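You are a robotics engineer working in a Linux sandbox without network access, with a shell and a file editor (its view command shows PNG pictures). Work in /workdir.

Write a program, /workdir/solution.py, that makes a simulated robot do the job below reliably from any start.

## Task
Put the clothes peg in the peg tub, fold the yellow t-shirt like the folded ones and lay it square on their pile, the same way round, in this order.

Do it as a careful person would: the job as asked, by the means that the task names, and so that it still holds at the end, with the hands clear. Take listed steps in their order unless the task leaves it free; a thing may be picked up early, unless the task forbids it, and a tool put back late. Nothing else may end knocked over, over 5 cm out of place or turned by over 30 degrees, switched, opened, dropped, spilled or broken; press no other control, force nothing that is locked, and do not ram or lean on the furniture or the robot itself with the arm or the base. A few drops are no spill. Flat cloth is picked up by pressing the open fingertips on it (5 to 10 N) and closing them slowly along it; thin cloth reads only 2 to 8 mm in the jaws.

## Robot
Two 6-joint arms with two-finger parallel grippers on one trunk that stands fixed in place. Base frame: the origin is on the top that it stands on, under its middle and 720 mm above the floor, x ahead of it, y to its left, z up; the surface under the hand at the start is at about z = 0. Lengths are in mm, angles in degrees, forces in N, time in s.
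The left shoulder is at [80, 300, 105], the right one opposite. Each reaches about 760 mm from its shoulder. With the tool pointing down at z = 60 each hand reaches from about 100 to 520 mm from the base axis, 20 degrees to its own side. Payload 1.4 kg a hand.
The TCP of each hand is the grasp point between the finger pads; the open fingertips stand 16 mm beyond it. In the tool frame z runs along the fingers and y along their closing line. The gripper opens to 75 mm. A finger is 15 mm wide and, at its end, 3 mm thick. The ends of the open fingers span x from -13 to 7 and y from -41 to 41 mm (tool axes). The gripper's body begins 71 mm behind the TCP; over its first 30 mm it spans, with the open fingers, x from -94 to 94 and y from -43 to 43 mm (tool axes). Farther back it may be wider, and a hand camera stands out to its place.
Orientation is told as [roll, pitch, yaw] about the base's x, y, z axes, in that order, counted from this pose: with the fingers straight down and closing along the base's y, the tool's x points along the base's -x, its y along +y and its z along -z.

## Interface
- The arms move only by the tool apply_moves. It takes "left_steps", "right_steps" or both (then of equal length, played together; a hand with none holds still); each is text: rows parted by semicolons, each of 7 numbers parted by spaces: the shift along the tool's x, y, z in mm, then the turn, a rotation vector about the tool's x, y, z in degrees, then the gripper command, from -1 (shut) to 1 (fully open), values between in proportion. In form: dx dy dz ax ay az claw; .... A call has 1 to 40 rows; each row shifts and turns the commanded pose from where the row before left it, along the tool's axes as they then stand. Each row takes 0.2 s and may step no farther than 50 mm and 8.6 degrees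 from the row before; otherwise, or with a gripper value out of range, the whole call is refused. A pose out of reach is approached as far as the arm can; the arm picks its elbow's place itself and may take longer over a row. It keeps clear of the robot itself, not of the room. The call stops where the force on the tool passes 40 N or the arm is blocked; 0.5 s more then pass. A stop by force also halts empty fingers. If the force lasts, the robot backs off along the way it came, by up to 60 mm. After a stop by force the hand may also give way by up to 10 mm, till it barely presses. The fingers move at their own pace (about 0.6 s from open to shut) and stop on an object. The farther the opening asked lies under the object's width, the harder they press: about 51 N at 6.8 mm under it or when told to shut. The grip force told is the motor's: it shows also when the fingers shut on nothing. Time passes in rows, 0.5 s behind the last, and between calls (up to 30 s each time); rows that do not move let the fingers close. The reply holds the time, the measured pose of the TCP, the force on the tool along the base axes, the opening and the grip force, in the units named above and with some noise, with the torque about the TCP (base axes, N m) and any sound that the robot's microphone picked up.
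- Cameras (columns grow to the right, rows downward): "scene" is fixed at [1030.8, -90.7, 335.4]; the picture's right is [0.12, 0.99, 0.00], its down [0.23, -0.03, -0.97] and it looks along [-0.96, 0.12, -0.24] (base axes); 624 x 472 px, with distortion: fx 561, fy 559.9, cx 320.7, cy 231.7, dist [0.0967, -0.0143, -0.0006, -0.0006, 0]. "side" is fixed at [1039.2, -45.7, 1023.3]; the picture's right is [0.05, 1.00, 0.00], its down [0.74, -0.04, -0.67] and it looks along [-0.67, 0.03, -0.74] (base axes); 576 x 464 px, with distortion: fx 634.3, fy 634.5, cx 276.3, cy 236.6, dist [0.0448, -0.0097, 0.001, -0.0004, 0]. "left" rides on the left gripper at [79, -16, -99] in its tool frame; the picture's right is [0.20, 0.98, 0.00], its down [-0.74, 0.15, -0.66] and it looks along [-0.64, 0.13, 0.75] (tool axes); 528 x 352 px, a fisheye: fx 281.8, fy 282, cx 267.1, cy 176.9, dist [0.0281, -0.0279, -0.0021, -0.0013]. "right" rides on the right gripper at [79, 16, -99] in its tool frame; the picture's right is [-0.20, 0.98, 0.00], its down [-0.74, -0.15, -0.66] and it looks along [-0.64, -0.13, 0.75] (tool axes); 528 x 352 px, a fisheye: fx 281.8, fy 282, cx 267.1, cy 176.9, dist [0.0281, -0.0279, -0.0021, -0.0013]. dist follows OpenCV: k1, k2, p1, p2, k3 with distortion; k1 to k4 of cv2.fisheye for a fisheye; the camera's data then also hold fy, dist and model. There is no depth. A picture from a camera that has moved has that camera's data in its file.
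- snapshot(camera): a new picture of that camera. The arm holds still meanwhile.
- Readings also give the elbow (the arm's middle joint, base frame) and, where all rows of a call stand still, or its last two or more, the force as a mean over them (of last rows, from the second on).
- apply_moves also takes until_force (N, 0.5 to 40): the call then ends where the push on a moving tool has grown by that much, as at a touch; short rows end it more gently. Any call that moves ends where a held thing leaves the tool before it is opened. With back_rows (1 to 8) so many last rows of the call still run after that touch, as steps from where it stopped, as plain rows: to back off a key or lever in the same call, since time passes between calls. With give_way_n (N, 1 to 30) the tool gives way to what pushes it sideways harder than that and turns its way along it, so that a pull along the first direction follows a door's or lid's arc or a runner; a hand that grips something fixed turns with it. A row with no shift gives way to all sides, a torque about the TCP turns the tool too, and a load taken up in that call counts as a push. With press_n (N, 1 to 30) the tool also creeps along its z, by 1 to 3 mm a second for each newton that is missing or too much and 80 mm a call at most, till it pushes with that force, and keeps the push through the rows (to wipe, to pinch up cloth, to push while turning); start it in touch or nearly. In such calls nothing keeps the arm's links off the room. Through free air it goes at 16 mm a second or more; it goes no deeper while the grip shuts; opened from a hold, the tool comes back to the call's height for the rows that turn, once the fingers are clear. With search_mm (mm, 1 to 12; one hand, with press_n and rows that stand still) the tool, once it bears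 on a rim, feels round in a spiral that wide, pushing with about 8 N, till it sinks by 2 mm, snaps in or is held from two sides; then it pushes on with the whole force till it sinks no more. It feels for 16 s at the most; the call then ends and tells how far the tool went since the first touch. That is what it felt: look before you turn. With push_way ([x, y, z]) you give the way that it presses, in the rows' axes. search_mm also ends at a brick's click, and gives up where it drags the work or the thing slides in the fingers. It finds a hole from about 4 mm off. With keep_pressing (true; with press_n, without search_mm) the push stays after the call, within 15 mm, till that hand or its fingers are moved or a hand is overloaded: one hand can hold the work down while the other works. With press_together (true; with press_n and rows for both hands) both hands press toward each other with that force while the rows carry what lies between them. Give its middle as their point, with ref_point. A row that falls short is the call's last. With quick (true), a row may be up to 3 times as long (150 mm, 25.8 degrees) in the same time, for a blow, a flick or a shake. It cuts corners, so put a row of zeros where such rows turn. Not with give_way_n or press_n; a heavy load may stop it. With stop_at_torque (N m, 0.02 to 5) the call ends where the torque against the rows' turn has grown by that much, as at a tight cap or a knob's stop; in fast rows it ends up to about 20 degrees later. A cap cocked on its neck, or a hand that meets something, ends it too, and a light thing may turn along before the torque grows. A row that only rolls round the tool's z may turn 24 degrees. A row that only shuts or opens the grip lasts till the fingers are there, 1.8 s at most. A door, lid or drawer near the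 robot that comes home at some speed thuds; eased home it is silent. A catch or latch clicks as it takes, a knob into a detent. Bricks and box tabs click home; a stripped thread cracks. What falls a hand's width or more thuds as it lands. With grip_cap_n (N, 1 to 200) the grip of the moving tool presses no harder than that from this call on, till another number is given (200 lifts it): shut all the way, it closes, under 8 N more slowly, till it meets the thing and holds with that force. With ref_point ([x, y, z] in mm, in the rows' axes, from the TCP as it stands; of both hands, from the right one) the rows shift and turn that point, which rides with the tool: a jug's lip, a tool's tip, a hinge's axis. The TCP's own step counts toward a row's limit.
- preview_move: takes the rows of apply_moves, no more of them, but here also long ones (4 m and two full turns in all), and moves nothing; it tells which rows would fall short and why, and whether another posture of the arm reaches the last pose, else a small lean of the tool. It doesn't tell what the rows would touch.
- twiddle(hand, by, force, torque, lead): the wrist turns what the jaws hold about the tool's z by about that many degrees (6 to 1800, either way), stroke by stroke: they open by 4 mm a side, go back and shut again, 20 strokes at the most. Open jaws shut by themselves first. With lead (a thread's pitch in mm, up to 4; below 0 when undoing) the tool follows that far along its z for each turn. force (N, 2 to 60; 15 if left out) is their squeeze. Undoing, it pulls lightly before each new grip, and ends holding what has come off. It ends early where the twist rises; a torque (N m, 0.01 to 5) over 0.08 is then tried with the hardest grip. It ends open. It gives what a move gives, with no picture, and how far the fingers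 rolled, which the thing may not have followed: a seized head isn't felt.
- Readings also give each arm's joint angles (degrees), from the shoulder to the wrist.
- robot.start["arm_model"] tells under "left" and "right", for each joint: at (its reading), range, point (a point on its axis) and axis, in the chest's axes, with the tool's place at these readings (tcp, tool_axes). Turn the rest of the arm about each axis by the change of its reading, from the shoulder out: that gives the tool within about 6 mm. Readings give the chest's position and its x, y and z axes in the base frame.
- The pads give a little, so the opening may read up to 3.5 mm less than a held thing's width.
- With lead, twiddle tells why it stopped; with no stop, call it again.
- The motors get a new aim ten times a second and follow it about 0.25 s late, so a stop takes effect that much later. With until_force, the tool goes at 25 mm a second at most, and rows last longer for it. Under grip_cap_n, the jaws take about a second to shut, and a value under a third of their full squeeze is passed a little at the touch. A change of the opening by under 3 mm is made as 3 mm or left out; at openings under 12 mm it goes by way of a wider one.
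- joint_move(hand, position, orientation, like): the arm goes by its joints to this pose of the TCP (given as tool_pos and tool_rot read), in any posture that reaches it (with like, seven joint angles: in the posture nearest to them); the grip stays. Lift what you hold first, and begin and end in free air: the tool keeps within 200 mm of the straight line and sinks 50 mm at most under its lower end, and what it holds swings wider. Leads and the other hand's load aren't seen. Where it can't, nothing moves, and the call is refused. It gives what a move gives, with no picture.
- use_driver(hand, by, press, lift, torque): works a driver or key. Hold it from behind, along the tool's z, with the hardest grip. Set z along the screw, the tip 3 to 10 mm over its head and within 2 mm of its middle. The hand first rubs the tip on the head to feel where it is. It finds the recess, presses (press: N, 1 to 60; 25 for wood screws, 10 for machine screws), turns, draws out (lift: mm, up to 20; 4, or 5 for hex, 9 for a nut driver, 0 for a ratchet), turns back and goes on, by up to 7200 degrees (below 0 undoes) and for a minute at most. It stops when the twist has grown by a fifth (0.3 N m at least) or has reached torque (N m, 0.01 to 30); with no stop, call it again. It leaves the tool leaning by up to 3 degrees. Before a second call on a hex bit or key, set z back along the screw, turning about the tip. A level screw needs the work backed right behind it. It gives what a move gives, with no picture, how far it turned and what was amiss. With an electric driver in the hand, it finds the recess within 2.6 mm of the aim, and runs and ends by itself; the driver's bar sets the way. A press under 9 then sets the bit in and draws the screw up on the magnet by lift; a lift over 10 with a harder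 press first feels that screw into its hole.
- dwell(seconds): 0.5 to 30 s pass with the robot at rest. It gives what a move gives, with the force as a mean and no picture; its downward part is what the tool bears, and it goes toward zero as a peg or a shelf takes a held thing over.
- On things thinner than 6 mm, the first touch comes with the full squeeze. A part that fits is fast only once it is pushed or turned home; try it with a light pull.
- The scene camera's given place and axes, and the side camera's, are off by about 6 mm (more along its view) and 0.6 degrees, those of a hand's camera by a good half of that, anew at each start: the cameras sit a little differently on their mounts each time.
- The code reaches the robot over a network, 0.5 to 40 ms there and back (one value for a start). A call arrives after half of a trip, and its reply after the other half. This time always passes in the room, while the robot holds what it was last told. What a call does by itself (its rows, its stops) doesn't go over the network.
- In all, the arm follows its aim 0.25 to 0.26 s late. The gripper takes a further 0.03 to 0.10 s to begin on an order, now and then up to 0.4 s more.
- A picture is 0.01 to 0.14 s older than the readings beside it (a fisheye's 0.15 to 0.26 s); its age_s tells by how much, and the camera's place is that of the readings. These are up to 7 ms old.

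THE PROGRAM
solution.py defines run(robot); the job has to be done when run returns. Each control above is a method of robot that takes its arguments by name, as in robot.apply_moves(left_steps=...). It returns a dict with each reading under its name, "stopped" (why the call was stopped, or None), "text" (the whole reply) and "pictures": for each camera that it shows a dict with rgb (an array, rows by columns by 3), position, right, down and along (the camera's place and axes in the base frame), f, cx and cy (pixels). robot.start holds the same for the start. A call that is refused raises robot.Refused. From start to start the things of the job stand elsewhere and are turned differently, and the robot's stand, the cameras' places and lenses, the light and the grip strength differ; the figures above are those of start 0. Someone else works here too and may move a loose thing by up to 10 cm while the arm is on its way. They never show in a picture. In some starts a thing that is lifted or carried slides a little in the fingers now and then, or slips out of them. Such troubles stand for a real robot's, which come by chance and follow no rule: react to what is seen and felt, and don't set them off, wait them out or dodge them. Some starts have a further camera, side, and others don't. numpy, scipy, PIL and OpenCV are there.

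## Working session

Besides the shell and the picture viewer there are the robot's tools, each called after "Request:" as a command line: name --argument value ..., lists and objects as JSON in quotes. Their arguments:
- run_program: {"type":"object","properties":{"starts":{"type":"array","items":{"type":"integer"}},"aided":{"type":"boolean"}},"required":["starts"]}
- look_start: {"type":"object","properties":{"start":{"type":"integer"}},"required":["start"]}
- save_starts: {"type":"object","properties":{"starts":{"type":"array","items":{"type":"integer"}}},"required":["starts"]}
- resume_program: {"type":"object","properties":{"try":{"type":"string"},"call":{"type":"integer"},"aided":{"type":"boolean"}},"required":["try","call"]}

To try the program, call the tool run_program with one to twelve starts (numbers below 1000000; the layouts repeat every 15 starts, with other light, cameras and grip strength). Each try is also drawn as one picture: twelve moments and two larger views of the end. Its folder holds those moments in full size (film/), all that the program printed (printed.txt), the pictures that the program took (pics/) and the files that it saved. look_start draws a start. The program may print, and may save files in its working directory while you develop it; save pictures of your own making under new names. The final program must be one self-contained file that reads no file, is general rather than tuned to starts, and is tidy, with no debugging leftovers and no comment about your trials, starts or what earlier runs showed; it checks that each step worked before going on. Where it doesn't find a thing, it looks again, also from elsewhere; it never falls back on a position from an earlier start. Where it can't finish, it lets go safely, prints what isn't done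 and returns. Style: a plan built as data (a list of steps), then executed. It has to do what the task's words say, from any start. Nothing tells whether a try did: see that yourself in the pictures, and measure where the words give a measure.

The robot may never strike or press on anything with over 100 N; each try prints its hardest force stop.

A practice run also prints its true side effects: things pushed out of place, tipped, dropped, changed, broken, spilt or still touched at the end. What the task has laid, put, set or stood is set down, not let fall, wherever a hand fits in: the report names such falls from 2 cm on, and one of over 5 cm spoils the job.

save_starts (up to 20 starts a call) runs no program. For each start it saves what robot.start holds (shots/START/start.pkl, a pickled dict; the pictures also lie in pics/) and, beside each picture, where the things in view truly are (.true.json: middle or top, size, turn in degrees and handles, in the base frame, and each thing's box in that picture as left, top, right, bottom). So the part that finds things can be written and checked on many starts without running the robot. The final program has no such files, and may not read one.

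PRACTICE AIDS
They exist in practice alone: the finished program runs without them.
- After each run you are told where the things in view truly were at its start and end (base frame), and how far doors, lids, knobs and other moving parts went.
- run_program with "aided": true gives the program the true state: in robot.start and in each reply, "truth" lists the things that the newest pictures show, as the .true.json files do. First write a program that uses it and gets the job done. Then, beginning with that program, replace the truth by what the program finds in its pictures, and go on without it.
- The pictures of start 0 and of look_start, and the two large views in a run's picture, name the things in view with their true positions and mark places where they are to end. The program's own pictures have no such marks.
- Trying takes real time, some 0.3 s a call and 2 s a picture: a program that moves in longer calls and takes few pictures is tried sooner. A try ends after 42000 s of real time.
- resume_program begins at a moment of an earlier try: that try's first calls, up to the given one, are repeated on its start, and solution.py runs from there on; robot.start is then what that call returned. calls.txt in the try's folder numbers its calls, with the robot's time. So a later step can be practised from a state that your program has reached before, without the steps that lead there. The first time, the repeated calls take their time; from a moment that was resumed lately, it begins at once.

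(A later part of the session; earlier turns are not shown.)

Request:
run_program --starts '[226,241,232,239,254,235,250,227,228,230,234,237]' --aided true

```text
start 226: the program ran to its end; ended at 480 s after 348 calls; force stops 0; side effects: none; picture: runs/077_start226/film.png
truly, at the start (base frame, mm): clothes peg middle [396.0, -100.0, 9.0], turned 107.0 degrees; tub top [283.0, -115.0, 4.0], turned -83.0 degrees; yellow t-shirt middle [275.0, 207.0, 26.0], its own corners (two of the hem, then the upper outer ends) [[329.0, 232.0, 6.0], [304.0, 184.0, 2.0], [264.0, 240.0, 1.0], [281.0, 61.0, 7.0]], the middle of its top edge [236.0, 167.0, 2.0], 20% lying open; peg tub middle [283.0, -115.0, 25.0], turned -83.0 degrees; folded yellow t-shirt middle [253.0, 509.0, 31.0], turned 116.0 degrees; folded yellow t-shirt middle [256.0, 515.0, 52.0], turned 115.0 degrees; folded yellow t-shirt middle [255.0, 517.0, 10.0], turned 113.0 degrees; chute plate middle [425.0, -585.0, 35.0], turned 90.0 degrees; coin plate middle [365.0, -585.0, 38.0], turned 90.0 degrees; price sign middle [313.0, -585.0, 48.0], turned 90.0 degrees; parts block middle [333.0, -585.0, 24.0], turned 90.0 degrees; centre rod middle [260.0, -585.0, 70.0], turned 90.0 degrees; dosing wheel middle [163.0, -585.0, 21.0], turned 90.0 degrees; coin box middle [342.0, -711.0, 51.0], turned 105.0 degrees
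truly, at the end (base frame, mm): clothes peg middle [281.0, -115.0, 13.0], turned 8.0 degrees; tub top [285.0, -115.0, 4.0], turned -83.0 degrees; yellow t-shirt middle [283.0, 511.0, 76.0], its own corners (two of the hem, then the upper outer ends) [[204.0, 445.0, 68.0], [191.0, 509.0, 71.0], [313.0, 487.0, 77.0], [322.0, 557.0, 67.0]], the middle of its top edge [185.0, 465.0, 75.0], 26% lying open; folded yellow t-shirt middle [267.0, 507.0, 52.0], turned 112.0 degrees; folded yellow t-shirt middle [263.0, 501.0, 31.0], turned 113.0 degrees; folded yellow t-shirt middle [265.0, 507.0, 10.0], turned 111.0 degrees; centre rod middle [260.0, -585.0, 70.0], turned 90.0 degrees; price sign middle [313.0, -585.0, 48.0], turned 90.0 degrees; coin plate middle [365.0, -585.0, 38.0], turned 90.0 degrees; parts block middle [333.0, -585.0, 24.0], turned 90.0 degrees; chute plate middle [425.0, -585.0, 35.0], turned 90.0 degrees; dosing wheel middle [163.0, -585.0, 21.0], turned 90.0 degrees; coin box middle [342.0, -711.0, 51.0], turned 105.0 degrees

start 241: the program ran to its end; ended at 436 s after 315 calls; force stops 0; side effects: none; picture: runs/077_start241/film.png
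truly, at the start (base frame, mm): clothes peg middle [396.0, -100.0, 9.0], turned 107.0 degrees; tub top [283.0, -115.0, 4.0], turned -83.0 degrees; yellow t-shirt middle [275.0, 207.0, 26.0], its own corners (two of the hem, then the upper outer ends) [[329.0, 232.0, 6.0], [304.0, 184.0, 2.0], [264.0, 240.0, 1.0], [281.0, 61.0, 7.0]], the middle of its top edge [236.0, 167.0, 2.0], 20% lying open; peg tub middle [283.0, -115.0, 25.0], turned -83.0 degrees; folded yellow t-shirt middle [253.0, 509.0, 31.0], turned 116.0 degrees; folded yellow t-shirt middle [256.0, 515.0, 52.0], turned 115.0 degrees; folded yellow t-shirt middle [255.0, 517.0, 10.0], turned 113.0 degrees; chute plate middle [425.0, -585.0, 35.0], turned 90.0 degrees; coin plate middle [365.0, -585.0, 38.0], turned 90.0 degrees; price sign middle [313.0, -585.0, 48.0], turned 90.0 degrees; parts block middle [333.0, -585.0, 24.0], turned 90.0 degrees; centre rod middle [260.0, -585.0, 70.0], turned 90.0 degrees; dosing wheel middle [163.0, -585.0, 21.0], turned 90.0 degrees; coin box middle [342.0, -711.0, 51.0], turned 105.0 degrees
truly, at the end (base frame, mm): clothes peg middle [292.0, -117.0, 13.0], turned 6.0 degrees; tub top [288.0, -115.0, 4.0], turned -83.0 degrees; yellow t-shirt middle [278.0, 506.0, 76.0], its own corners (two of the hem, then the upper outer ends) [[191.0, 428.0, 68.0], [194.0, 510.0, 69.0], [303.0, 474.0, 67.0], [342.0, 473.0, 70.0]], the middle of its top edge [207.0, 500.0, 89.0], 28% lying open; folded yellow t-shirt middle [265.0, 510.0, 52.0], turned 113.0 degrees; folded yellow t-shirt middle [261.0, 503.0, 31.0], turned 114.0 degrees; folded yellow t-shirt middle [263.0, 509.0, 10.0], turned 112.0 degrees; centre rod middle [260.0, -585.0, 70.0], turned 90.0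 degrees; price sign middle [313.0, -585.0, 48.0], turned 90.0 degrees; coin plate middle [365.0, -585.0, 38.0], turned 90.0 degrees; parts block middle [333.0, -585.0, 24.0], turned 90.0 degrees; chute plate middle [425.0, -585.0, 35.0], turned 90.0 degrees; dosing wheel middle [163.0, -585.0, 21.0], turned 90.0 degrees; coin box middle [342.0, -711.0, 51.0], turned 105.0 degrees

start 232: the program ran to its end; ended at 326 s after 240 calls; force stops 0; side effects: none; picture: runs/077_start232/film.png
truly, at the start (base frame, mm): clothes peg middle [348.0, -465.0, 9.0], turned -73.0 degrees; tub top [266.0, -316.0, 4.0], turned 75.0 degrees; yellow t-shirt middle [206.0, -28.0, 26.0], its own corners (two of the hem, then the upper outer ends) [[264.0, -13.0, 6.0], [231.0, -56.0, 2.0], [201.0, 6.0, 1.0], [188.0, -173.0, 7.0]], the middle of its top edge [161.0, -61.0, 2.0], 20% lying open; folded yellow t-shirt middle [285.0, 341.0, 52.0], turned 65.0 degrees; folded yellow t-shirt middle [280.0, 337.0, 31.0], turned 66.0 degrees; folded yellow t-shirt middle [287.0, 339.0, 10.0], turned 64.0 degrees; centre rod middle [260.0, -785.0, 70.0], turned 90.0 degrees; dosing wheel middle [163.0, -785.0, 21.0], turned 90.0 degrees; price sign middle [313.0, -785.0, 48.0], turned 90.0 degrees; parts block middle [333.0, -785.0, 24.0], turned 90.0 degrees; coin plate middle [365.0, -785.0, 38.0], turned 90.0 degrees; chute plate middle [425.0, -785.0, 35.0], turned 90.0 degrees; domed lid middle [198.0, -915.0, 24.0], turned 90.0 degrees; peg tub middle [266.0, -316.0, 25.0], turned 75.0 degrees; coin box middle [342.0, -911.0, 51.0], turned 105.0 degrees
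truly, at the end (base frame, mm): clothes peg middle [270.0, -314.0, 13.0], turned -16.0 degrees; tub top [264.0, -316.0, 4.0], turned 74.0 degrees; yellow t-shirt middle [297.0, 320.0, 76.0], its own corners (two of the hem, then the upper outer ends) [[197.0, 318.0, 68.0], [213.0, 413.0, 79.0], [337.0, 308.0, 69.0], [321.0, 317.0, 67.0]], the middle of its top edge [213.0, 363.0, 67.0], 27% lying open; folded yellow t-shirt middle [282.0, 328.0, 52.0], turned 72.0 degrees; folded yellow t-shirt middle [279.0, 335.0, 31.0], turned 73.0 degrees; folded yellow t-shirt middle [284.0, 333.0, 10.0], turned 70.0 degrees; peg tub middle [264.0, -316.0, 25.0], turned 74.0 degrees
truly, parts that move: window handle turns from 0 (shut) to 90 (open) degrees: 0 at the start, 0 to 0 on the way, 0 at the end

start 239: the program ran to its end; ended at 624 s after 458 calls; force stops 0; side effects: none; picture: runs/077_start239/film.png
truly, at the start (base frame, mm): clothes peg middle [390.0, -262.0, 9.0], turned -143.0 degrees; tub top [250.0, -352.0, 4.0], turned -83.0 degrees; yellow t-shirt middle [203.0, -73.0, 26.0], its own corners (two of the hem, then the upper outer ends) [[261.0, -60.0, 6.0], [227.0, -102.0, 2.0], [199.0, -39.0, 1.0], [180.0, -218.0, 7.0]], the middle of its top edge [157.0, -105.0, 2.0], 20% lying open; folded yellow t-shirt middle [323.0, 239.0, 52.0], turned 94.0 degrees; folded yellow t-shirt middle [316.0, 229.0, 31.0], turned 96.0 degrees; folded yellow t-shirt middle [320.0, 238.0, 10.0], turned 93.0 degrees; peg tub middle [250.0, -352.0, 25.0], turned -83.0 degrees
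truly, at the end (base frame, mm): clothes peg middle [257.0, -357.0, 13.0], turned -173.0 degrees; tub top [251.0, -357.0, 4.0], turned -83.0 degrees; yellow t-shirt middle [324.0, 238.0, 76.0], its own corners (two of the hem, then the upper outer ends) [[220.0, 180.0, 78.0], [234.0, 269.0, 72.0], [305.0, 229.0, 71.0], [331.0, 229.0, 68.0]], the middle of its top edge [218.0, 246.0, 68.0], 28% lying open; folded yellow t-shirt middle [312.0, 239.0, 52.0], turned 90.0 degrees; folded yellow t-shirt middle [306.0, 232.0, 31.0], turned 91.0 degrees; folded yellow t-shirt middle [309.0, 243.0, 10.0], turned 91.0 degrees; peg tub middle [251.0, -357.0, 25.0], turned -83.0 degrees

start 254: the program ran to its end; ended at 692 s after 512 calls; force stops 0; side effects: none; picture: runs/077_start254/film.png
truly, at the start (base frame, mm): clothes peg middle [390.0, -262.0, 9.0], turned -143.0 degrees; tub top [250.0, -352.0, 4.0], turned -83.0 degrees; yellow t-shirt middle [203.0, -73.0, 26.0], its own corners (two of the hem, then the upper outer ends) [[261.0, -60.0, 6.0], [227.0, -102.0, 2.0], [199.0, -39.0, 1.0], [180.0, -218.0, 7.0]], the middle of its top edge [157.0, -105.0, 2.0], 20% lying open; folded yellow t-shirt middle [323.0, 239.0, 52.0], turned 94.0 degrees; folded yellow t-shirt middle [316.0, 229.0, 31.0], turned 96.0 degrees; folded yellow t-shirt middle [320.0, 238.0, 10.0], turned 93.0 degrees; peg tub middle [250.0, -352.0, 25.0], turned -83.0 degrees
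truly, at the end (base frame, mm): clothes peg middle [258.0, -358.0, 13.0], turned -172.0 degrees; tub top [254.0, -358.0, 4.0], turned -83.0 degrees; yellow t-shirt middle [328.0, 238.0, 76.0], its own corners (two of the hem, then the upper outer ends) [[225.0, 200.0, 87.0], [237.0, 276.0, 71.0], [327.0, 219.0, 89.0], [352.0, 223.0, 86.0]], the middle of its top edge [263.0, 263.0, 85.0], 27% lying open; folded yellow t-shirt middle [306.0, 245.0, 52.0], turned 89.0 degrees; folded yellow t-shirt middle [300.0, 247.0, 31.0], turned 90.0 degrees; folded yellow t-shirt middle [305.0, 249.0, 10.0], turned 89.0 degrees; peg tub middle [254.0, -358.0, 25.0], turned -83.0 degrees

start 235: the program ran to its end; ended at 339 s after 254 calls; force stops 0; side effects: none; picture: runs/077_start235/film.png
truly, at the start (base frame, mm): clothes peg middle [374.0, -14.0, 9.0], turned 114.0 degrees; tub top [228.0, -201.0, 4.0], turned 34.0 degrees; yellow t-shirt middle [216.0, 217.0, 26.0], its own corners (two of the hem, then the upper outer ends) [[264.0, 251.0, 6.0], [249.0, 200.0, 2.0], [199.0, 247.0, 1.0], [250.0, 75.0, 7.0]], the middle of its top edge [185.0, 170.0, 2.0], 20% lying open; peg tub middle [228.0, -201.0, 25.0], turned 34.0 degrees; chute plate middle [375.0, -535.0, 35.0], turned 90.0 degrees; coin plate middle [315.0, -535.0, 38.0], turned 90.0 degrees; parts block middle [283.0, -535.0, 24.0], turned 90.0 degrees; price sign middle [263.0, -535.0, 48.0], turned 90.0 degrees; centre rod middle [210.0, -535.0, 70.0], turned 90.0 degrees; dosing wheel middle [113.0, -535.0, 21.0], turned 90.0 degrees; coin box middle [292.0, -661.0, 51.0], turned 105.0 degrees; folded yellow t-shirt middle [173.0, 626.0, 31.0], turned 88.0 degrees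; folded yellow t-shirt middle [177.0, 630.0, 52.0], turned 87.0 degrees; folded yellow t-shirt middle [179.0, 634.0, 10.0], turned 86.0 degrees
truly, at the end (base frame, mm): clothes peg middle [224.0, -199.0, 13.0], turned 33.0 degrees; tub top [223.0, -200.0, 4.0], turned 34.0 degrees; yellow t-shirt middle [193.0, 633.0, 75.0], its own corners (two of the hem, then the upper outer ends) [[81.0, 552.0, 64.0], [113.0, 677.0, 70.0], [200.0, 716.0, 71.0], [179.0, 542.0, 86.0]], the middle of its top edge [78.0, 618.0, 64.0], 30% lying open; folded yellow t-shirt middle [181.0, 632.0, 52.0], turned 94.0 degrees; folded yellow t-shirt middle [175.0, 632.0, 31.0], turned 95.0 degrees; folded yellow t-shirt middle [177.0, 635.0, 10.0], turned 93.0 degrees; centre rod middle [210.0, -535.0, 70.0], turned 90.0 degrees; price sign middle [263.0, -535.0, 48.0], turned 90.0 degrees; coin plate middle [315.0, -535.0, 38.0], turned 90.0 degrees; chute plate middle [375.0, -535.0, 35.0], turned 90.0 degrees; parts block middle [283.0, -535.0, 24.0], turned 90.0 degrees; coin box middle [292.0, -661.0, 51.0], turned 105.0 degrees; dosing wheel middle [113.0, -535.0, 21.0], turned 90.0 degrees; domed lid middle [148.0, -665.0, 24.0], turned 90.0 degrees

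start 250: the program ran to its end; ended at 1048 s after 778 calls; force stops 0; side effects: none; picture: runs/077_start250/film.png
truly, at the start (base frame, mm): clothes peg middle [374.0, -14.0, 9.0], turned 114.0 degrees; tub top [228.0, -201.0, 4.0], turned 34.0 degrees; yellow t-shirt middle [216.0, 217.0, 26.0], its own corners (two of the hem, then the upper outer ends) [[264.0, 251.0, 6.0], [249.0, 200.0, 2.0], [199.0, 247.0, 1.0], [250.0, 75.0, 7.0]], the middle of its top edge [185.0, 170.0, 2.0], 20% lying open; peg tub middle [228.0, -201.0, 25.0], turned 34.0 degrees; chute plate middle [375.0, -535.0, 35.0], turned 90.0 degrees; coin plate middle [315.0, -535.0, 38.0], turned 90.0 degrees; parts block middle [283.0, -535.0, 24.0], turned 90.0 degrees; price sign middle [263.0, -535.0, 48.0], turned 90.0 degrees; dosing wheel middle [113.0, -535.0, 21.0], turned 90.0 degrees; coin box middle [292.0, -661.0, 51.0], turned 105.0 degrees; folded yellow t-shirt middle [173.0, 626.0, 31.0], turned 88.0 degrees; folded yellow t-shirt middle [177.0, 630.0, 52.0], turned 87.0 degrees; folded yellow t-shirt middle [179.0, 634.0, 10.0], turned 86.0 degrees
truly, at the end (base frame, mm): clothes peg middle [229.0, -204.0, 17.0], turned 31.0 degrees; tub top [227.0, -207.0, 8.0], turned 32.0 degrees; yellow t-shirt middle [230.0, -82.0, 28.0], its own corners (two of the hem, then the upper outer ends) [[149.0, -29.0, 2.0], [151.0, -64.0, 23.0], [253.0, -45.0, 39.0], [226.0, -130.0, 26.0]], the middle of its top edge [109.0, -89.0, 14.0], 18% lying open; folded yellow t-shirt middle [181.0, 642.0, 52.0], turned 74.0 degrees; folded yellow t-shirt middle [185.0, 654.0, 31.0], turned 74.0 degrees; folded yellow t-shirt middle [153.0, 635.0, 10.0], turned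 97.0 degrees; coin plate middle [315.0, -535.0, 38.0], turned 90.0 degrees; chute plate middle [375.0, -535.0, 35.0], turned 90.0 degrees; parts block middle [283.0, -535.0, 24.0], turned 90.0 degrees; coin box middle [292.0, -661.0, 51.0], turned 105.0 degrees; dosing wheel middle [113.0, -535.0, 21.0], turned 90.0 degrees; domed lid middle [148.0, -665.0, 24.0], turned 90.0 degrees

start 227: the program ran to its end; ended at 835 s after 613 calls; force stops 0; side effects: none; picture: runs/077_start227/film.png
truly, at the start (base frame, mm): clothes peg middle [441.0, -139.0, 9.0], turned -84.0 degrees; tub top [193.0, -6.0, 4.0], turned 173.0 degrees; yellow t-shirt middle [290.0, 246.0, 26.0], its own corners (two of the hem, then the upper outer ends) [[342.0, 276.0, 6.0], [322.0, 226.0, 2.0], [276.0, 278.0, 1.0], [310.0, 102.0, 7.0]], the middle of its top edge [255.0, 203.0, 2.0], 20% lying open; price sign middle [363.0, -535.0, 48.0], turned 90.0 degrees; coin plate middle [415.0, -535.0, 38.0], turned 90.0 degrees; parts block middle [383.0, -535.0, 24.0], turned 90.0 degrees; chute plate middle [475.0, -535.0, 35.0], turned 90.0 degrees; centre rod middle [310.0, -535.0, 70.0], turned 90.0 degrees; folded yellow t-shirt middle [237.0, 533.0, 52.0], turned 70.0 degrees; folded yellow t-shirt middle [232.0, 532.0, 31.0], turned 71.0 degrees; folded yellow t-shirt middle [239.0, 534.0, 10.0], turned 68.0 degrees; dosing wheel middle [213.0, -535.0, 21.0], turned 90.0 degrees; peg tub middle [193.0, -6.0, 25.0], turned 173.0 degrees; coin box middle [392.0, -661.0, 51.0], turned 105.0 degrees; domed lid middle [248.0, -665.0, 24.0], turned 90.0 degrees
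truly, at the end (base frame, mm): clothes peg middle [191.0, -7.0, 13.0], turned -99.0 degrees; tub top [191.0, -6.0, 4.0], turned 172.0 degrees; yellow t-shirt middle [250.0, 525.0, 75.0], its own corners (two of the hem, then the upper outer ends) [[144.0, 488.0, 71.0], [208.0, 599.0, 68.0], [228.0, 512.0, 80.0], [262.0, 523.0, 75.0]], the middle of its top edge [132.0, 552.0, 65.0], 28% lying open; folded yellow t-shirt middle [242.0, 538.0, 52.0], turned 77.0 degrees; folded yellow t-shirt middle [236.0, 540.0, 31.0], turned 78.0 degrees; folded yellow t-shirt middle [239.0, 541.0, 10.0], turned 77.0 degrees; centre rod middle [310.0, -535.0, 70.0], turned 90.0 degrees; price sign middle [363.0, -535.0, 48.0], turned 90.0 degrees; dosing wheel middle [213.0, -535.0, 21.0], turned 90.0 degrees; coin plate middle [415.0, -535.0, 38.0], turned 90.0 degrees; parts block middle [383.0, -535.0, 24.0], turned 90.0 degrees; chute plate middle [475.0, -535.0, 35.0], turned 90.0 degrees; domed lid middle [248.0, -665.0, 24.0], turned 90.0 degrees; coin box middle [392.0, -661.0, 51.0], turned 105.0 degrees
truly, parts that move: window handle turns from 0 (shut) to 90 (open) degrees: 0 at the start, 0 to 0 on the way, 0 at the end

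start 228: the program ran to its end; ended at 603 s after 433 calls; force stops 1, the hardest at 41 N; side effects: none; picture: runs/077_start228/film.png
truly, at the start (base frame, mm): clothes peg middle [292.0, -249.0, 9.0], turned -141.0 degrees; tub top [304.0, -72.0, 4.0], turned 103.0 degrees; yellow t-shirt middle [313.0, 272.0, 26.0], its own corners (two of the hem, then the upper outer ends) [[365.0, 302.0, 6.0], [345.0, 252.0, 2.0], [300.0, 304.0, 1.0], [333.0, 128.0, 7.0]], the middle of its top edge [278.0, 229.0, 2.0], 20% lying open; price sign middle [363.0, -535.0, 48.0], turned 90.0 degrees; coin plate middle [415.0, -535.0, 38.0], turned 90.0 degrees; parts block middle [383.0, -535.0, 24.0], turned 90.0 degrees; chute plate middle [475.0, -535.0, 35.0], turned 90.0 degrees; centre rod middle [310.0, -535.0, 70.0], turned 90.0 degrees; peg tub middle [304.0, -72.0, 25.0], turned 103.0 degrees; folded yellow t-shirt middle [198.0, 532.0, 52.0], turned 85.0 degrees; folded yellow t-shirt middle [194.0, 530.0, 31.0], turned 86.0 degrees; dosing wheel middle [213.0, -535.0, 21.0], turned 90.0 degrees; folded yellow t-shirt middle [200.0, 538.0, 10.0], turned 83.0 degrees; coin box middle [392.0, -661.0, 51.0], turned 105.0 degrees; domed lid middle [248.0, -665.0, 24.0], turned 90.0 degrees
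truly, at the end (base frame, mm): clothes peg middle [307.0, -69.0, 13.0], turned -168.0 degrees; tub top [306.0, -70.0, 4.0], turned 103.0 degrees; yellow t-shirt middle [214.0, 527.0, 73.0], its own corners (two of the hem, then the upper outer ends) [[118.0, 485.0, 68.0], [126.0, 586.0, 70.0], [206.0, 489.0, 72.0], [240.0, 500.0, 82.0]], the middle of its top edge [95.0, 519.0, 70.0], 30% lying open; folded yellow t-shirt middle [202.0, 541.0, 52.0], turned 95.0 degrees; folded yellow t-shirt middle [194.0, 529.0, 31.0], turned 96.0 degrees; folded yellow t-shirt middle [198.0, 535.0, 10.0], turned 95.0 degrees; centre rod middle [310.0, -535.0, 70.0], turned 90.0 degrees; price sign middle [363.0, -535.0, 48.0], turned 90.0 degrees; dosing wheel middle [213.0, -535.0, 21.0], turned 90.0 degrees; coin plate middle [415.0, -535.0, 38.0], turned 90.0 degrees; parts block middle [383.0, -535.0, 24.0], turned 90.0 degrees; chute plate middle [475.0, -535.0, 35.0], turned 90.0 degrees; domed lid middle [248.0, -665.0, 24.0], turned 90.0 degrees; coin box middle [392.0, -661.0, 51.0], turned 105.0 degrees
truly, parts that move: window handle turns from 0 (shut) to 90 (open) degrees: 0 at the start, 0 to 0 on the way, 0 at the end

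start 230: the program ran to its end; ended at 1065 s after 779 calls; force stops 0; side effects: none; picture: runs/077_start230/film.png
truly, at the start (base frame, mm): clothes peg middle [381.0, -64.0, 9.0], turned -85.0 degrees; tub top [251.0, -104.0, 4.0], turned -49.0 degrees; yellow t-shirt middle [300.0, 264.0, 26.0], its own corners (two of the hem, then the upper outer ends) [[357.0, 282.0, 6.0], [326.0, 238.0, 2.0], [294.0, 299.0, 1.0], [287.0, 119.0, 7.0]], the middle of its top edge [256.0, 230.0, 2.0], 20% lying open; price sign middle [363.0, -535.0, 48.0], turned 90.0 degrees; coin plate middle [415.0, -535.0, 38.0], turned 90.0 degrees; parts block middle [383.0, -535.0, 24.0], turned 90.0 degrees; centre rod middle [310.0, -535.0, 70.0], turned 90.0 degrees; peg tub middle [251.0, -104.0, 25.0], turned -49.0 degrees; chute plate middle [475.0, -535.0, 35.0], turned 90.0 degrees; dosing wheel middle [213.0, -535.0, 21.0], turned 90.0 degrees; folded yellow t-shirt middle [211.0, 564.0, 31.0], turned 121.0 degrees; folded yellow t-shirt middle [213.0, 570.0, 52.0], turned 120.0 degrees; folded yellow t-shirt middle [213.0, 572.0, 10.0], turned 118.0 degrees; coin box middle [392.0, -661.0, 51.0], turned 105.0 degrees; domed lid middle [248.0, -665.0, 24.0], turned 90.0 degrees
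truly, at the end (base frame, mm): clothes peg middle [252.0, -108.0, 15.0], turned -139.0 degrees; tub top [246.0, -109.0, 7.0], turned -50.0 degrees; yellow t-shirt middle [335.0, 16.0, 19.0], its own corners (two of the hem, then the upper outer ends) [[254.0, -2.0, 6.0], [294.0, 73.0, 9.0], [317.0, 18.0, 23.0], [302.0, -5.0, 34.0]], the middle of its top edge [237.0, 59.0, 4.0], 25% lying open; folded yellow t-shirt middle [201.0, 567.0, 52.0], turned 109.0 degrees; folded yellow t-shirt middle [196.0, 562.0, 31.0], turned 111.0 degrees; folded yellow t-shirt middle [196.0, 562.0, 10.0], turned 110.0 degrees; centre rod middle [310.0, -535.0, 70.0], turned 90.0 degrees; price sign middle [363.0, -535.0, 48.0], turned 90.0 degrees; dosing wheel middle [213.0, -535.0, 21.0], turned 90.0 degrees; coin plate middle [415.0, -535.0, 38.0], turned 90.0 degrees; parts block middle [383.0, -535.0, 24.0], turned 90.0 degrees; chute plate middle [475.0, -535.0, 35.0], turned 90.0 degrees; domed lid middle [248.0, -665.0, 24.0], turned 90.0 degrees; coin box middle [392.0, -661.0, 51.0], turned 105.0 degrees
truly, parts that move: window handle turns from 0 (shut) to 90 (open) degrees: 0 at the start, 0 to 0 on the way, 0 at the end

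start 234: the program ran to its end; ended at 731 s after 520 calls; force stops 0; side effects: none; picture: runs/077_start234/film.png
truly, at the start (base frame, mm): clothes peg middle [426.0, -77.0, 9.0], turned 175.0 degrees; tub top [290.0, -122.0, 4.0], turned 69.0 degrees; yellow t-shirt middle [203.0, 168.0, 26.0], its own corners (two of the hem, then the upper outer ends) [[249.0, 207.0, 6.0], [238.0, 154.0, 2.0], [184.0, 197.0, 1.0], [248.0, 29.0, 7.0]], the middle of its top edge [176.0, 120.0, 2.0], 20% lying open; peg tub middle [290.0, -122.0, 25.0], turned 69.0 degrees; price sign middle [363.0, -535.0, 48.0], turned 90.0 degrees; coin plate middle [415.0, -535.0, 38.0], turned 90.0 degrees; parts block middle [383.0, -535.0, 24.0], turned 90.0 degrees; chute plate middle [475.0, -535.0, 35.0], turned 90.0 degrees; centre rod middle [310.0, -535.0, 70.0], turned 90.0 degrees; dosing wheel middle [213.0, -535.0, 21.0], turned 90.0 degrees; folded yellow t-shirt middle [295.0, 644.0, 31.0], turned 75.0 degrees; folded yellow t-shirt middle [301.0, 643.0, 52.0], turned 73.0 degrees; folded yellow t-shirt middle [302.0, 647.0, 10.0], turned 72.0 degrees; coin box middle [392.0, -661.0, 51.0], turned 105.0 degrees; domed lid middle [248.0, -665.0, 24.0], turned 90.0 degrees
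truly, at the end (base frame, mm): clothes peg middle [286.0, -119.0, 13.0], turned -113.0 degrees; tub top [288.0, -114.0, 4.0], turned 69.0 degrees; yellow t-shirt middle [324.0, 644.0, 74.0], its own corners (two of the hem, then the upper outer ends) [[194.0, 619.0, 67.0], [260.0, 715.0, 71.0], [345.0, 609.0, 84.0], [331.0, 631.0, 84.0]], the middle of its top edge [212.0, 678.0, 66.0], 29% lying open; folded yellow t-shirt middle [312.0, 649.0, 52.0], turned 78.0 degrees; folded yellow t-shirt middle [308.0, 656.0, 31.0], turned 79.0 degrees; folded yellow t-shirt middle [314.0, 650.0, 10.0], turned 80.0 degrees; centre rod middle [310.0, -535.0, 70.0], turned 90.0 degrees; price sign middle [363.0, -535.0, 48.0], turned 90.0 degrees; dosing wheel middle [213.0, -535.0, 21.0], turned 90.0 degrees; coin plate middle [415.0, -535.0, 38.0], turned 90.0 degrees; parts block middle [383.0, -535.0, 24.0], turned 90.0 degrees; chute plate middle [475.0, -535.0, 35.0], turned 90.0 degrees; coin box middle [392.0, -661.0, 51.0], turned 105.0 degrees; domed lid middle [248.0, -665.0, 24.0], turned 90.0 degrees
truly, parts that move: window handle turns from 0 (shut) to 90 (open) degrees: 0 at the start, 0 to 0 on the way, 0 at the end

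start 237: the program ran to its end; ended at 294 s after 262 calls; force stops 0; side effects: st tee is still touched; picture: runs/077_start237/film.png
truly, at the start (base frame, mm): clothes peg middle [420.0, -144.0, 9.0], turned -140.0 degrees; yellow t-shirt middle [257.0, 174.0, 26.0], its own corners (two of the hem, then the upper outer ends) [[303.0, 212.0, 6.0], [292.0, 160.0, 2.0], [238.0, 203.0, 1.0], [302.0, 35.0, 7.0]], the middle of its top edge [230.0, 126.0, 2.0], 20% lying open; peg tub middle [239.0, -137.0, 25.0], turned 77.0 degrees; price sign middle [363.0, -535.0, 48.0], turned 90.0 degrees; coin plate middle [415.0, -535.0, 38.0], turned 90.0 degrees; parts block middle [383.0, -535.0, 24.0], turned 90.0 degrees; centre rod middle [310.0, -535.0, 70.0], turned 90.0 degrees; chute plate middle [475.0, -535.0, 35.0], turned 90.0 degrees; dosing wheel middle [213.0, -535.0, 21.0], turned 90.0 degrees; folded yellow t-shirt middle [204.0, 546.0, 31.0], turned 112.0 degrees; folded yellow t-shirt middle [208.0, 552.0, 52.0], turned 111.0 degrees; folded yellow t-shirt middle [207.0, 551.0, 10.0], turned 109.0 degrees; coin box middle [392.0, -661.0, 51.0], turned 105.0 degrees
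truly, at the end (base frame, mm): clothes peg middle [475.0, -296.0, 13.0], turned -92.0 degrees; tub top [474.0, -298.0, 4.0], turned 90.0 degrees; yellow t-shirt middle [290.0, -33.0, 9.0], its own corners (two of the hem, then the upper outer ends) [[63.0, -61.0, 18.0], [81.0, 35.0, 20.0], [356.0, -14.0, 23.0], [411.0, -50.0, 5.0]], the middle of its top edge [509.0, -53.0, 2.0], 53% lying open
truly, parts that move: window handle turns from 0 (shut) to 90 (open) degrees: 0 at the start, 0 to 0 on the way, 0 at the end
```

```bash
cd /workdir; python3 dev/sum2.py 077 | sed -E 's/ own \S+//; s/rim \S+ \S+ //; s/\|true //; s/scene .*//; s/slab .*//' | cut -c1-400
```

```text
226 L1 0:- s537 d338 1:Efh s310 n(-5.4,452,1.6) #fold 
     6:pack [219,216] out [-15,18] badge [33,-7] under 206 top 44.0 <something sticks out of the folded t-shirt> 7:-f s394 s573 d312 8:E (S7s35) s465 d326 9:Eh s324 n(9.9,474,5.2) #fold 
     14:pack [229,207] out [-14,9] badge [32,-4] under 236 top 52.0 
     ONPILE out 3 rect [-1,-4] 3 [226,200] badge [30,-11] was [32,-4] neck [-91,-8] top 101.0 
     
227 L2 0:- s543 d346 1:Efh s319 n(-3.4,469,1.2) #fold 
     6:pack [219,226] out [-25,16] badge [14,7] under 183 top 45.0 <something sticks out of the folded t-shirt> 7:-f !take_far-slip <a move was cut short (stopped in row 8 (ri> 8:- s405 s478 d326 9:E (s15H14) s435 s545 d362 10:Efh s324 n(6.2,471,1.0) #fold 
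     15:pack [222,218] out [-13,5] badge [29,1] under 196 top 50.0 16:-f s540 d278 17:E (S16s67) <the left hand caught no cloth.> 18:E (None) s535 d310 19:E (S8h29) s411 s538 d356 20:Ef (!s8H14) s425 s558 d352 21:E (S8s30) <the left hand caught no cloth.> 22:E (S4s60) s497 d372 23:Eh s317 n(4.0,492,2.7) #fold 
     28:pack [224,208] out [-11,5] badge [20,8] under 221 top 42.0 
     ONPILE out 17 rect [3,-10] 2 [229,216] badge [16,-10] was [20,7] neck [-111,-11] top 100.0 
     
228 L3 0:- s534 d254 1:E (s8S8) s544 d354 2:Eh s350 n(0.8,493,3.0) #fold 
     7:pack [230,208] out [-18,4] badge [29,4] under 234 top 41.0 8:-f s365 s497 d278 !draw_on-force <a move was cut short (stopped in row 23 (r> 9:- s555 d256 10:E (H18h8) s350 s328 n(9.2,470,1.4) 11:H s484 d372 12:Eh s314 n(2.0,485,0.9) #fold 
     17:pack [225,229] out [-16,11] badge [24,-4] under 219 top 43.0 
     ONPILE out 26 rect [3,-8] 1 [228,234] badge [19,-17] was [23,-5] neck [-106,-11] top 97.0 
     
230 L5 0:- s515 d328 1:Eh s315 n(-7.7,454,1.1) #fold 
     7:pack [220,219] out [-13,10] badge [12,9] under 183 top 45.0 8:-f <the right hand holds no cloth.> 9:- s446 s528 d272 10:E (h10H13) <the left hand caught no cloth.> 11:E (h9H7) s357 s337 n(-8.9,447,1.9) 12:H s498 d358 13:Eh s324 n(-5.6,448,1.3) #fold 
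     18:pack [228,235] out [-24,12] badge [10,8] under 172 top 44.0 <the folded t-shirt has come undone.> !recover-reach #take 
     19:pack [156,213] out [-66,21] badge False under 172 top 80.0 <the folded t-shirt isn't of the size of th> 20:-fh <the right hand caught no cloth.> 21:-f s477 d252 22:E (h12H5) s342 s328 n(-8.0,456,1.5) #fold 
     27:pack [231,223] out [-24,13] badge [6,-8] under 170 top 44.0 <the hands didn't catch all layers of the f> #take 
     28:pack [232,218] out [-19,15] badge [5,-5] under 170 top 45.0 <something sticks out of the folded t-shirt> 29:-f s414 s514 d280 30:E (S4s6) s544 d346 31:Eh s329 n(-0.4,465,1.4) #fold 
     36:pack [226,218] out [-14,11] badge [17,2] under 198 top 46.0 <the folded t-shirt has come undone.> !recover-reach #take <the left hand caught no cloth.> 
     37:pack [162,214] out [-19,13] badge [41,5] under 198 top 70.0 <the folded t-shirt isn't of the size of th> 38:-f ENOUGH 
232 L7 0:- s522 d364 1:Eh s337 n(-3.4,470,4.8) #fold 
     6:pack [236,206] out [-28,3] badge [36,3] under 236 top 61.0 
     ONPILE out 6 rect [2,-2] 0 [229,205] badge [32,1] was [35,3] neck [-77,12] top 102.0 
     
234 L9 0:- s554 d252 1:E (s3S24) s544 d366 2:Eh s340 n(-7.2,475,2.6) #fold 
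     7:pack [223,231] out [-13,11] badge [14,8] under 211 top 46.0 8:-f s344 s550 d224 9:E (H85h69) s342 s334 n(-0.8,454,4.6) 10:H s325 s314 n(-10.0,335,3.5) 11:H s321 s322 n(-11.8,423,4.1) 12:H s259 s499 d258 13:E (S20s109) s448 s538 d254 14:E (s2S22) s554 d360 15:Eh s317 n(-6.1,477,3.2) #fold 
     20:pack [225,228] out [-20,8] badge [22,4] under 218 top 43.0 
     ONPILE out 23 rect [2,3] -1 [222,225] badge [20,11] was [22,4] neck [-103,7] top 100.0 
     
235 L10 0:- s533 d344 !draw_on-reach 1:Efh s306 n(2.9,416,4.0) #fold 
     8:pack [227,225] out [-22,14] badge [32,-7] under 233 top 42.0 
     ONPILE out 21 rect [5,-5] 1 [227,236] badge [23,-11] was [32,-7] neck [-103,-7] top 96.0 
     
237 L12 0:- s512 d328 1:Eh s309 n(-6.5,475,1.2) #fold !fold_inw-reach !fold_inw-reach <a move was cut short (out of reach).> !recover-reach !overlook-reach <a move was cut short (out of reach).> !recover-reach !overlook-reach <a move was cut short (out of reach).> !recover-reach !overlook-reach <a move was cut short (out of reach).> !recover-reach !overlook-reach <a move was cut short (out of reac
239 L14 0:- s557 d340 1:Eh s316 n(3.7,394,1.2) 2:H s501 d350 3:Eh s294 n(-4.3,417,1.5) 4:H s516 d342 5:Eh s307 n(-6.6,418,1.4) 6:H s524 d356 7:Eh s293 n(0.2,401,1.3) 8:H s488 d364 9:Eh s302 n(1.3,417,1.1) 10:H s446 s568 d292 11:E (S12s48) <something is in the way of the left hand.> 12:E (S10s48) <something is in the way of the left hand.> 13:E (S10s48) s563 d252 14:E (s15S45) s489 d324 15:Eh s330 
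     20:pack [236,219] out [-20,6] badge [37,0] under 232 top 51.0 
     ONPILE out 12 rect [4,3] -2 [227,216] badge [28,-1] was [37,1] neck [-95,8] top 103.0 
     
241 L1 0:- s524 d316 1:Eh s302 n(-5.6,436,1.7) 2:H s472 d382 3:Eh s302 n(-2.4,432,1.5) 4:H s427 s565 d298 5:E (S7s47) s468 d358 6:Eh s328 n(-0.1,468,4.9) #fold 
     11:pack [224,219] out [-23,6] badge [30,1] under 236 top 69.0 
     ONPILE out 11 rect [-2,-11] 1 [228,214] badge [26,-11] was [30,1] neck [-57,14] top 133.0 
     
250 L10 0:- s548 d250 1:E (s8S2) s540 d348 !draw_on-reach 2:Eh s308 n(0.6,416,4.0) #fold !nip-force <a move was cut short (stopped in row 1 (le> #fold <the t-shirt's sides aren't folded in.> 15:- s412 s538 d306 16:Eh s436 s481 d360 17:Eh s329 n(-3.0,410,4.4) #fold 
     23:pack [221,229] out [-21,14] badge [21,1] under 235 top 48.0 <the hands didn't catch all layers of the f> #take 
     24:pack [208,165] out [-30,24] badge False under 235 top 81.0 <the folded t-shirt isn't of the size of th> 25:- s566 d260 26:E (H30h66) s276 s562 d272 27:E (s16S34) s521 d352 28:Eh s321 n(2.7,411,4.4) #fold 
     36:pack [226,224] out [-17,6] badge [24,-1] under 234 top 44.0 
     ONPILE out 54 rect [25,-17] -6 [261,226] badge [49,-20] was [26,2] neck [-125,19] top 100.0 
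     <the t-shirt doesn't lie in the middle of t> #take 38:-f <the right hand holds no cloth.> 39:-f ENOUGH 
254 L14 0:- s540 d410 1:Efh s338 n(-3.8,391,1.7) 2:H s573 d410 3:Eh s324 n(-5.5,470,3.4) #fold 
     8:pack [242,201] out [-12,4] badge [49,6] under 236 top 52.0 <the folded t-shirt's front doesn't lie squ> 9:-f <the right hand holds no cloth.> 10:-f s522 d294 11:Efh s411 s429 s590 d234 12:Ef (s26H10) <something is in the way of the left hand.> 13:Ef (s25S16) s454 s506 d410 14:Efh s338 n(-7.9,466,3.3) 15:Hf s520 d410 17:Eh s329 n(-1.1,465,4.3) #fold 
     22:pack [234,207] out [-13,7] badge [39,4] under 236 top 66.0 
     ONPILE out 11 rect [7,-7] -2 [233,205] badge [48,-7] was [39,3] neck [-43,18] top 123.0 
     
```

```bash
cd /workdir; ls dev dev/src; wc -l dev/src/*.py; ls runs | tail -30
```

```text
dev:
cam.py
chk1.py
dbg.py
ends_set.py
finv.py
gripstat.py
harness.py
headstat.py
hemstat.py
kin.py
lastv.py
lint.py
looks.py
mk.py
mk2.py
mock.py
mont.py
off.py
old
onp.py
packs.py
pick.py
pk.py
policy.py
prefold.py
pv.py
raw.py
rows.py
seq.py
show.py
smoke.py
src
src_075
strips.py
sub.py
sum.sh
sum2.py
survey_runs.pkl
t1.py
t_24.py
t_appr.py
t_cal.py
t_cal2.py
t_cal3.py
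t_ends.py
t_feat.py
t_find.py
t_fit.py
t_hem.py
t_ik.py
t_lie.py
t_mock.py
t_neck.py
t_neck2.py
t_neck3.py
t_path.py
t_peg.py
t_pile.py
t_pose.py
t_push.py
t_skew.py
t_star.py
t_table.py
top.py
v3.sh
x0.py
x1.py
x2.py
x2_side.py
x3.py
x4.py
x5.py
x6.py

dev/src:
a_geo.py
b_hands.py
c_calib.py
d_vision.py
e_shirt.py
f_job.py
g_spread.py
h_fold.py
i_pile.py
j_plan.py
  298 dev/src/a_geo.py
  216 dev/src/b_hands.py
  124 dev/src/c_calib.py
  177 dev/src/d_vision.py
  107 dev/src/e_shirt.py
  301 dev/src/f_job.py
  289 dev/src/g_spread.py
  116 dev/src/h_fold.py
  271 dev/src/i_pile.py
   80 dev/src/j_plan.py
 1979 total
070_start194
071_start190
072_start190
073_start190
074_start190
075_start195
075_start196
075_start199
075_start201
075_start202
075_start203
075_start204
075_start205
075_start206
075_start209
075_start217
075_start220
076_start205
077_start226
077_start227
077_start228
077_start230
077_start232
077_start234
077_start235
077_start237
077_start239
077_start241
077_start250
077_start254
```

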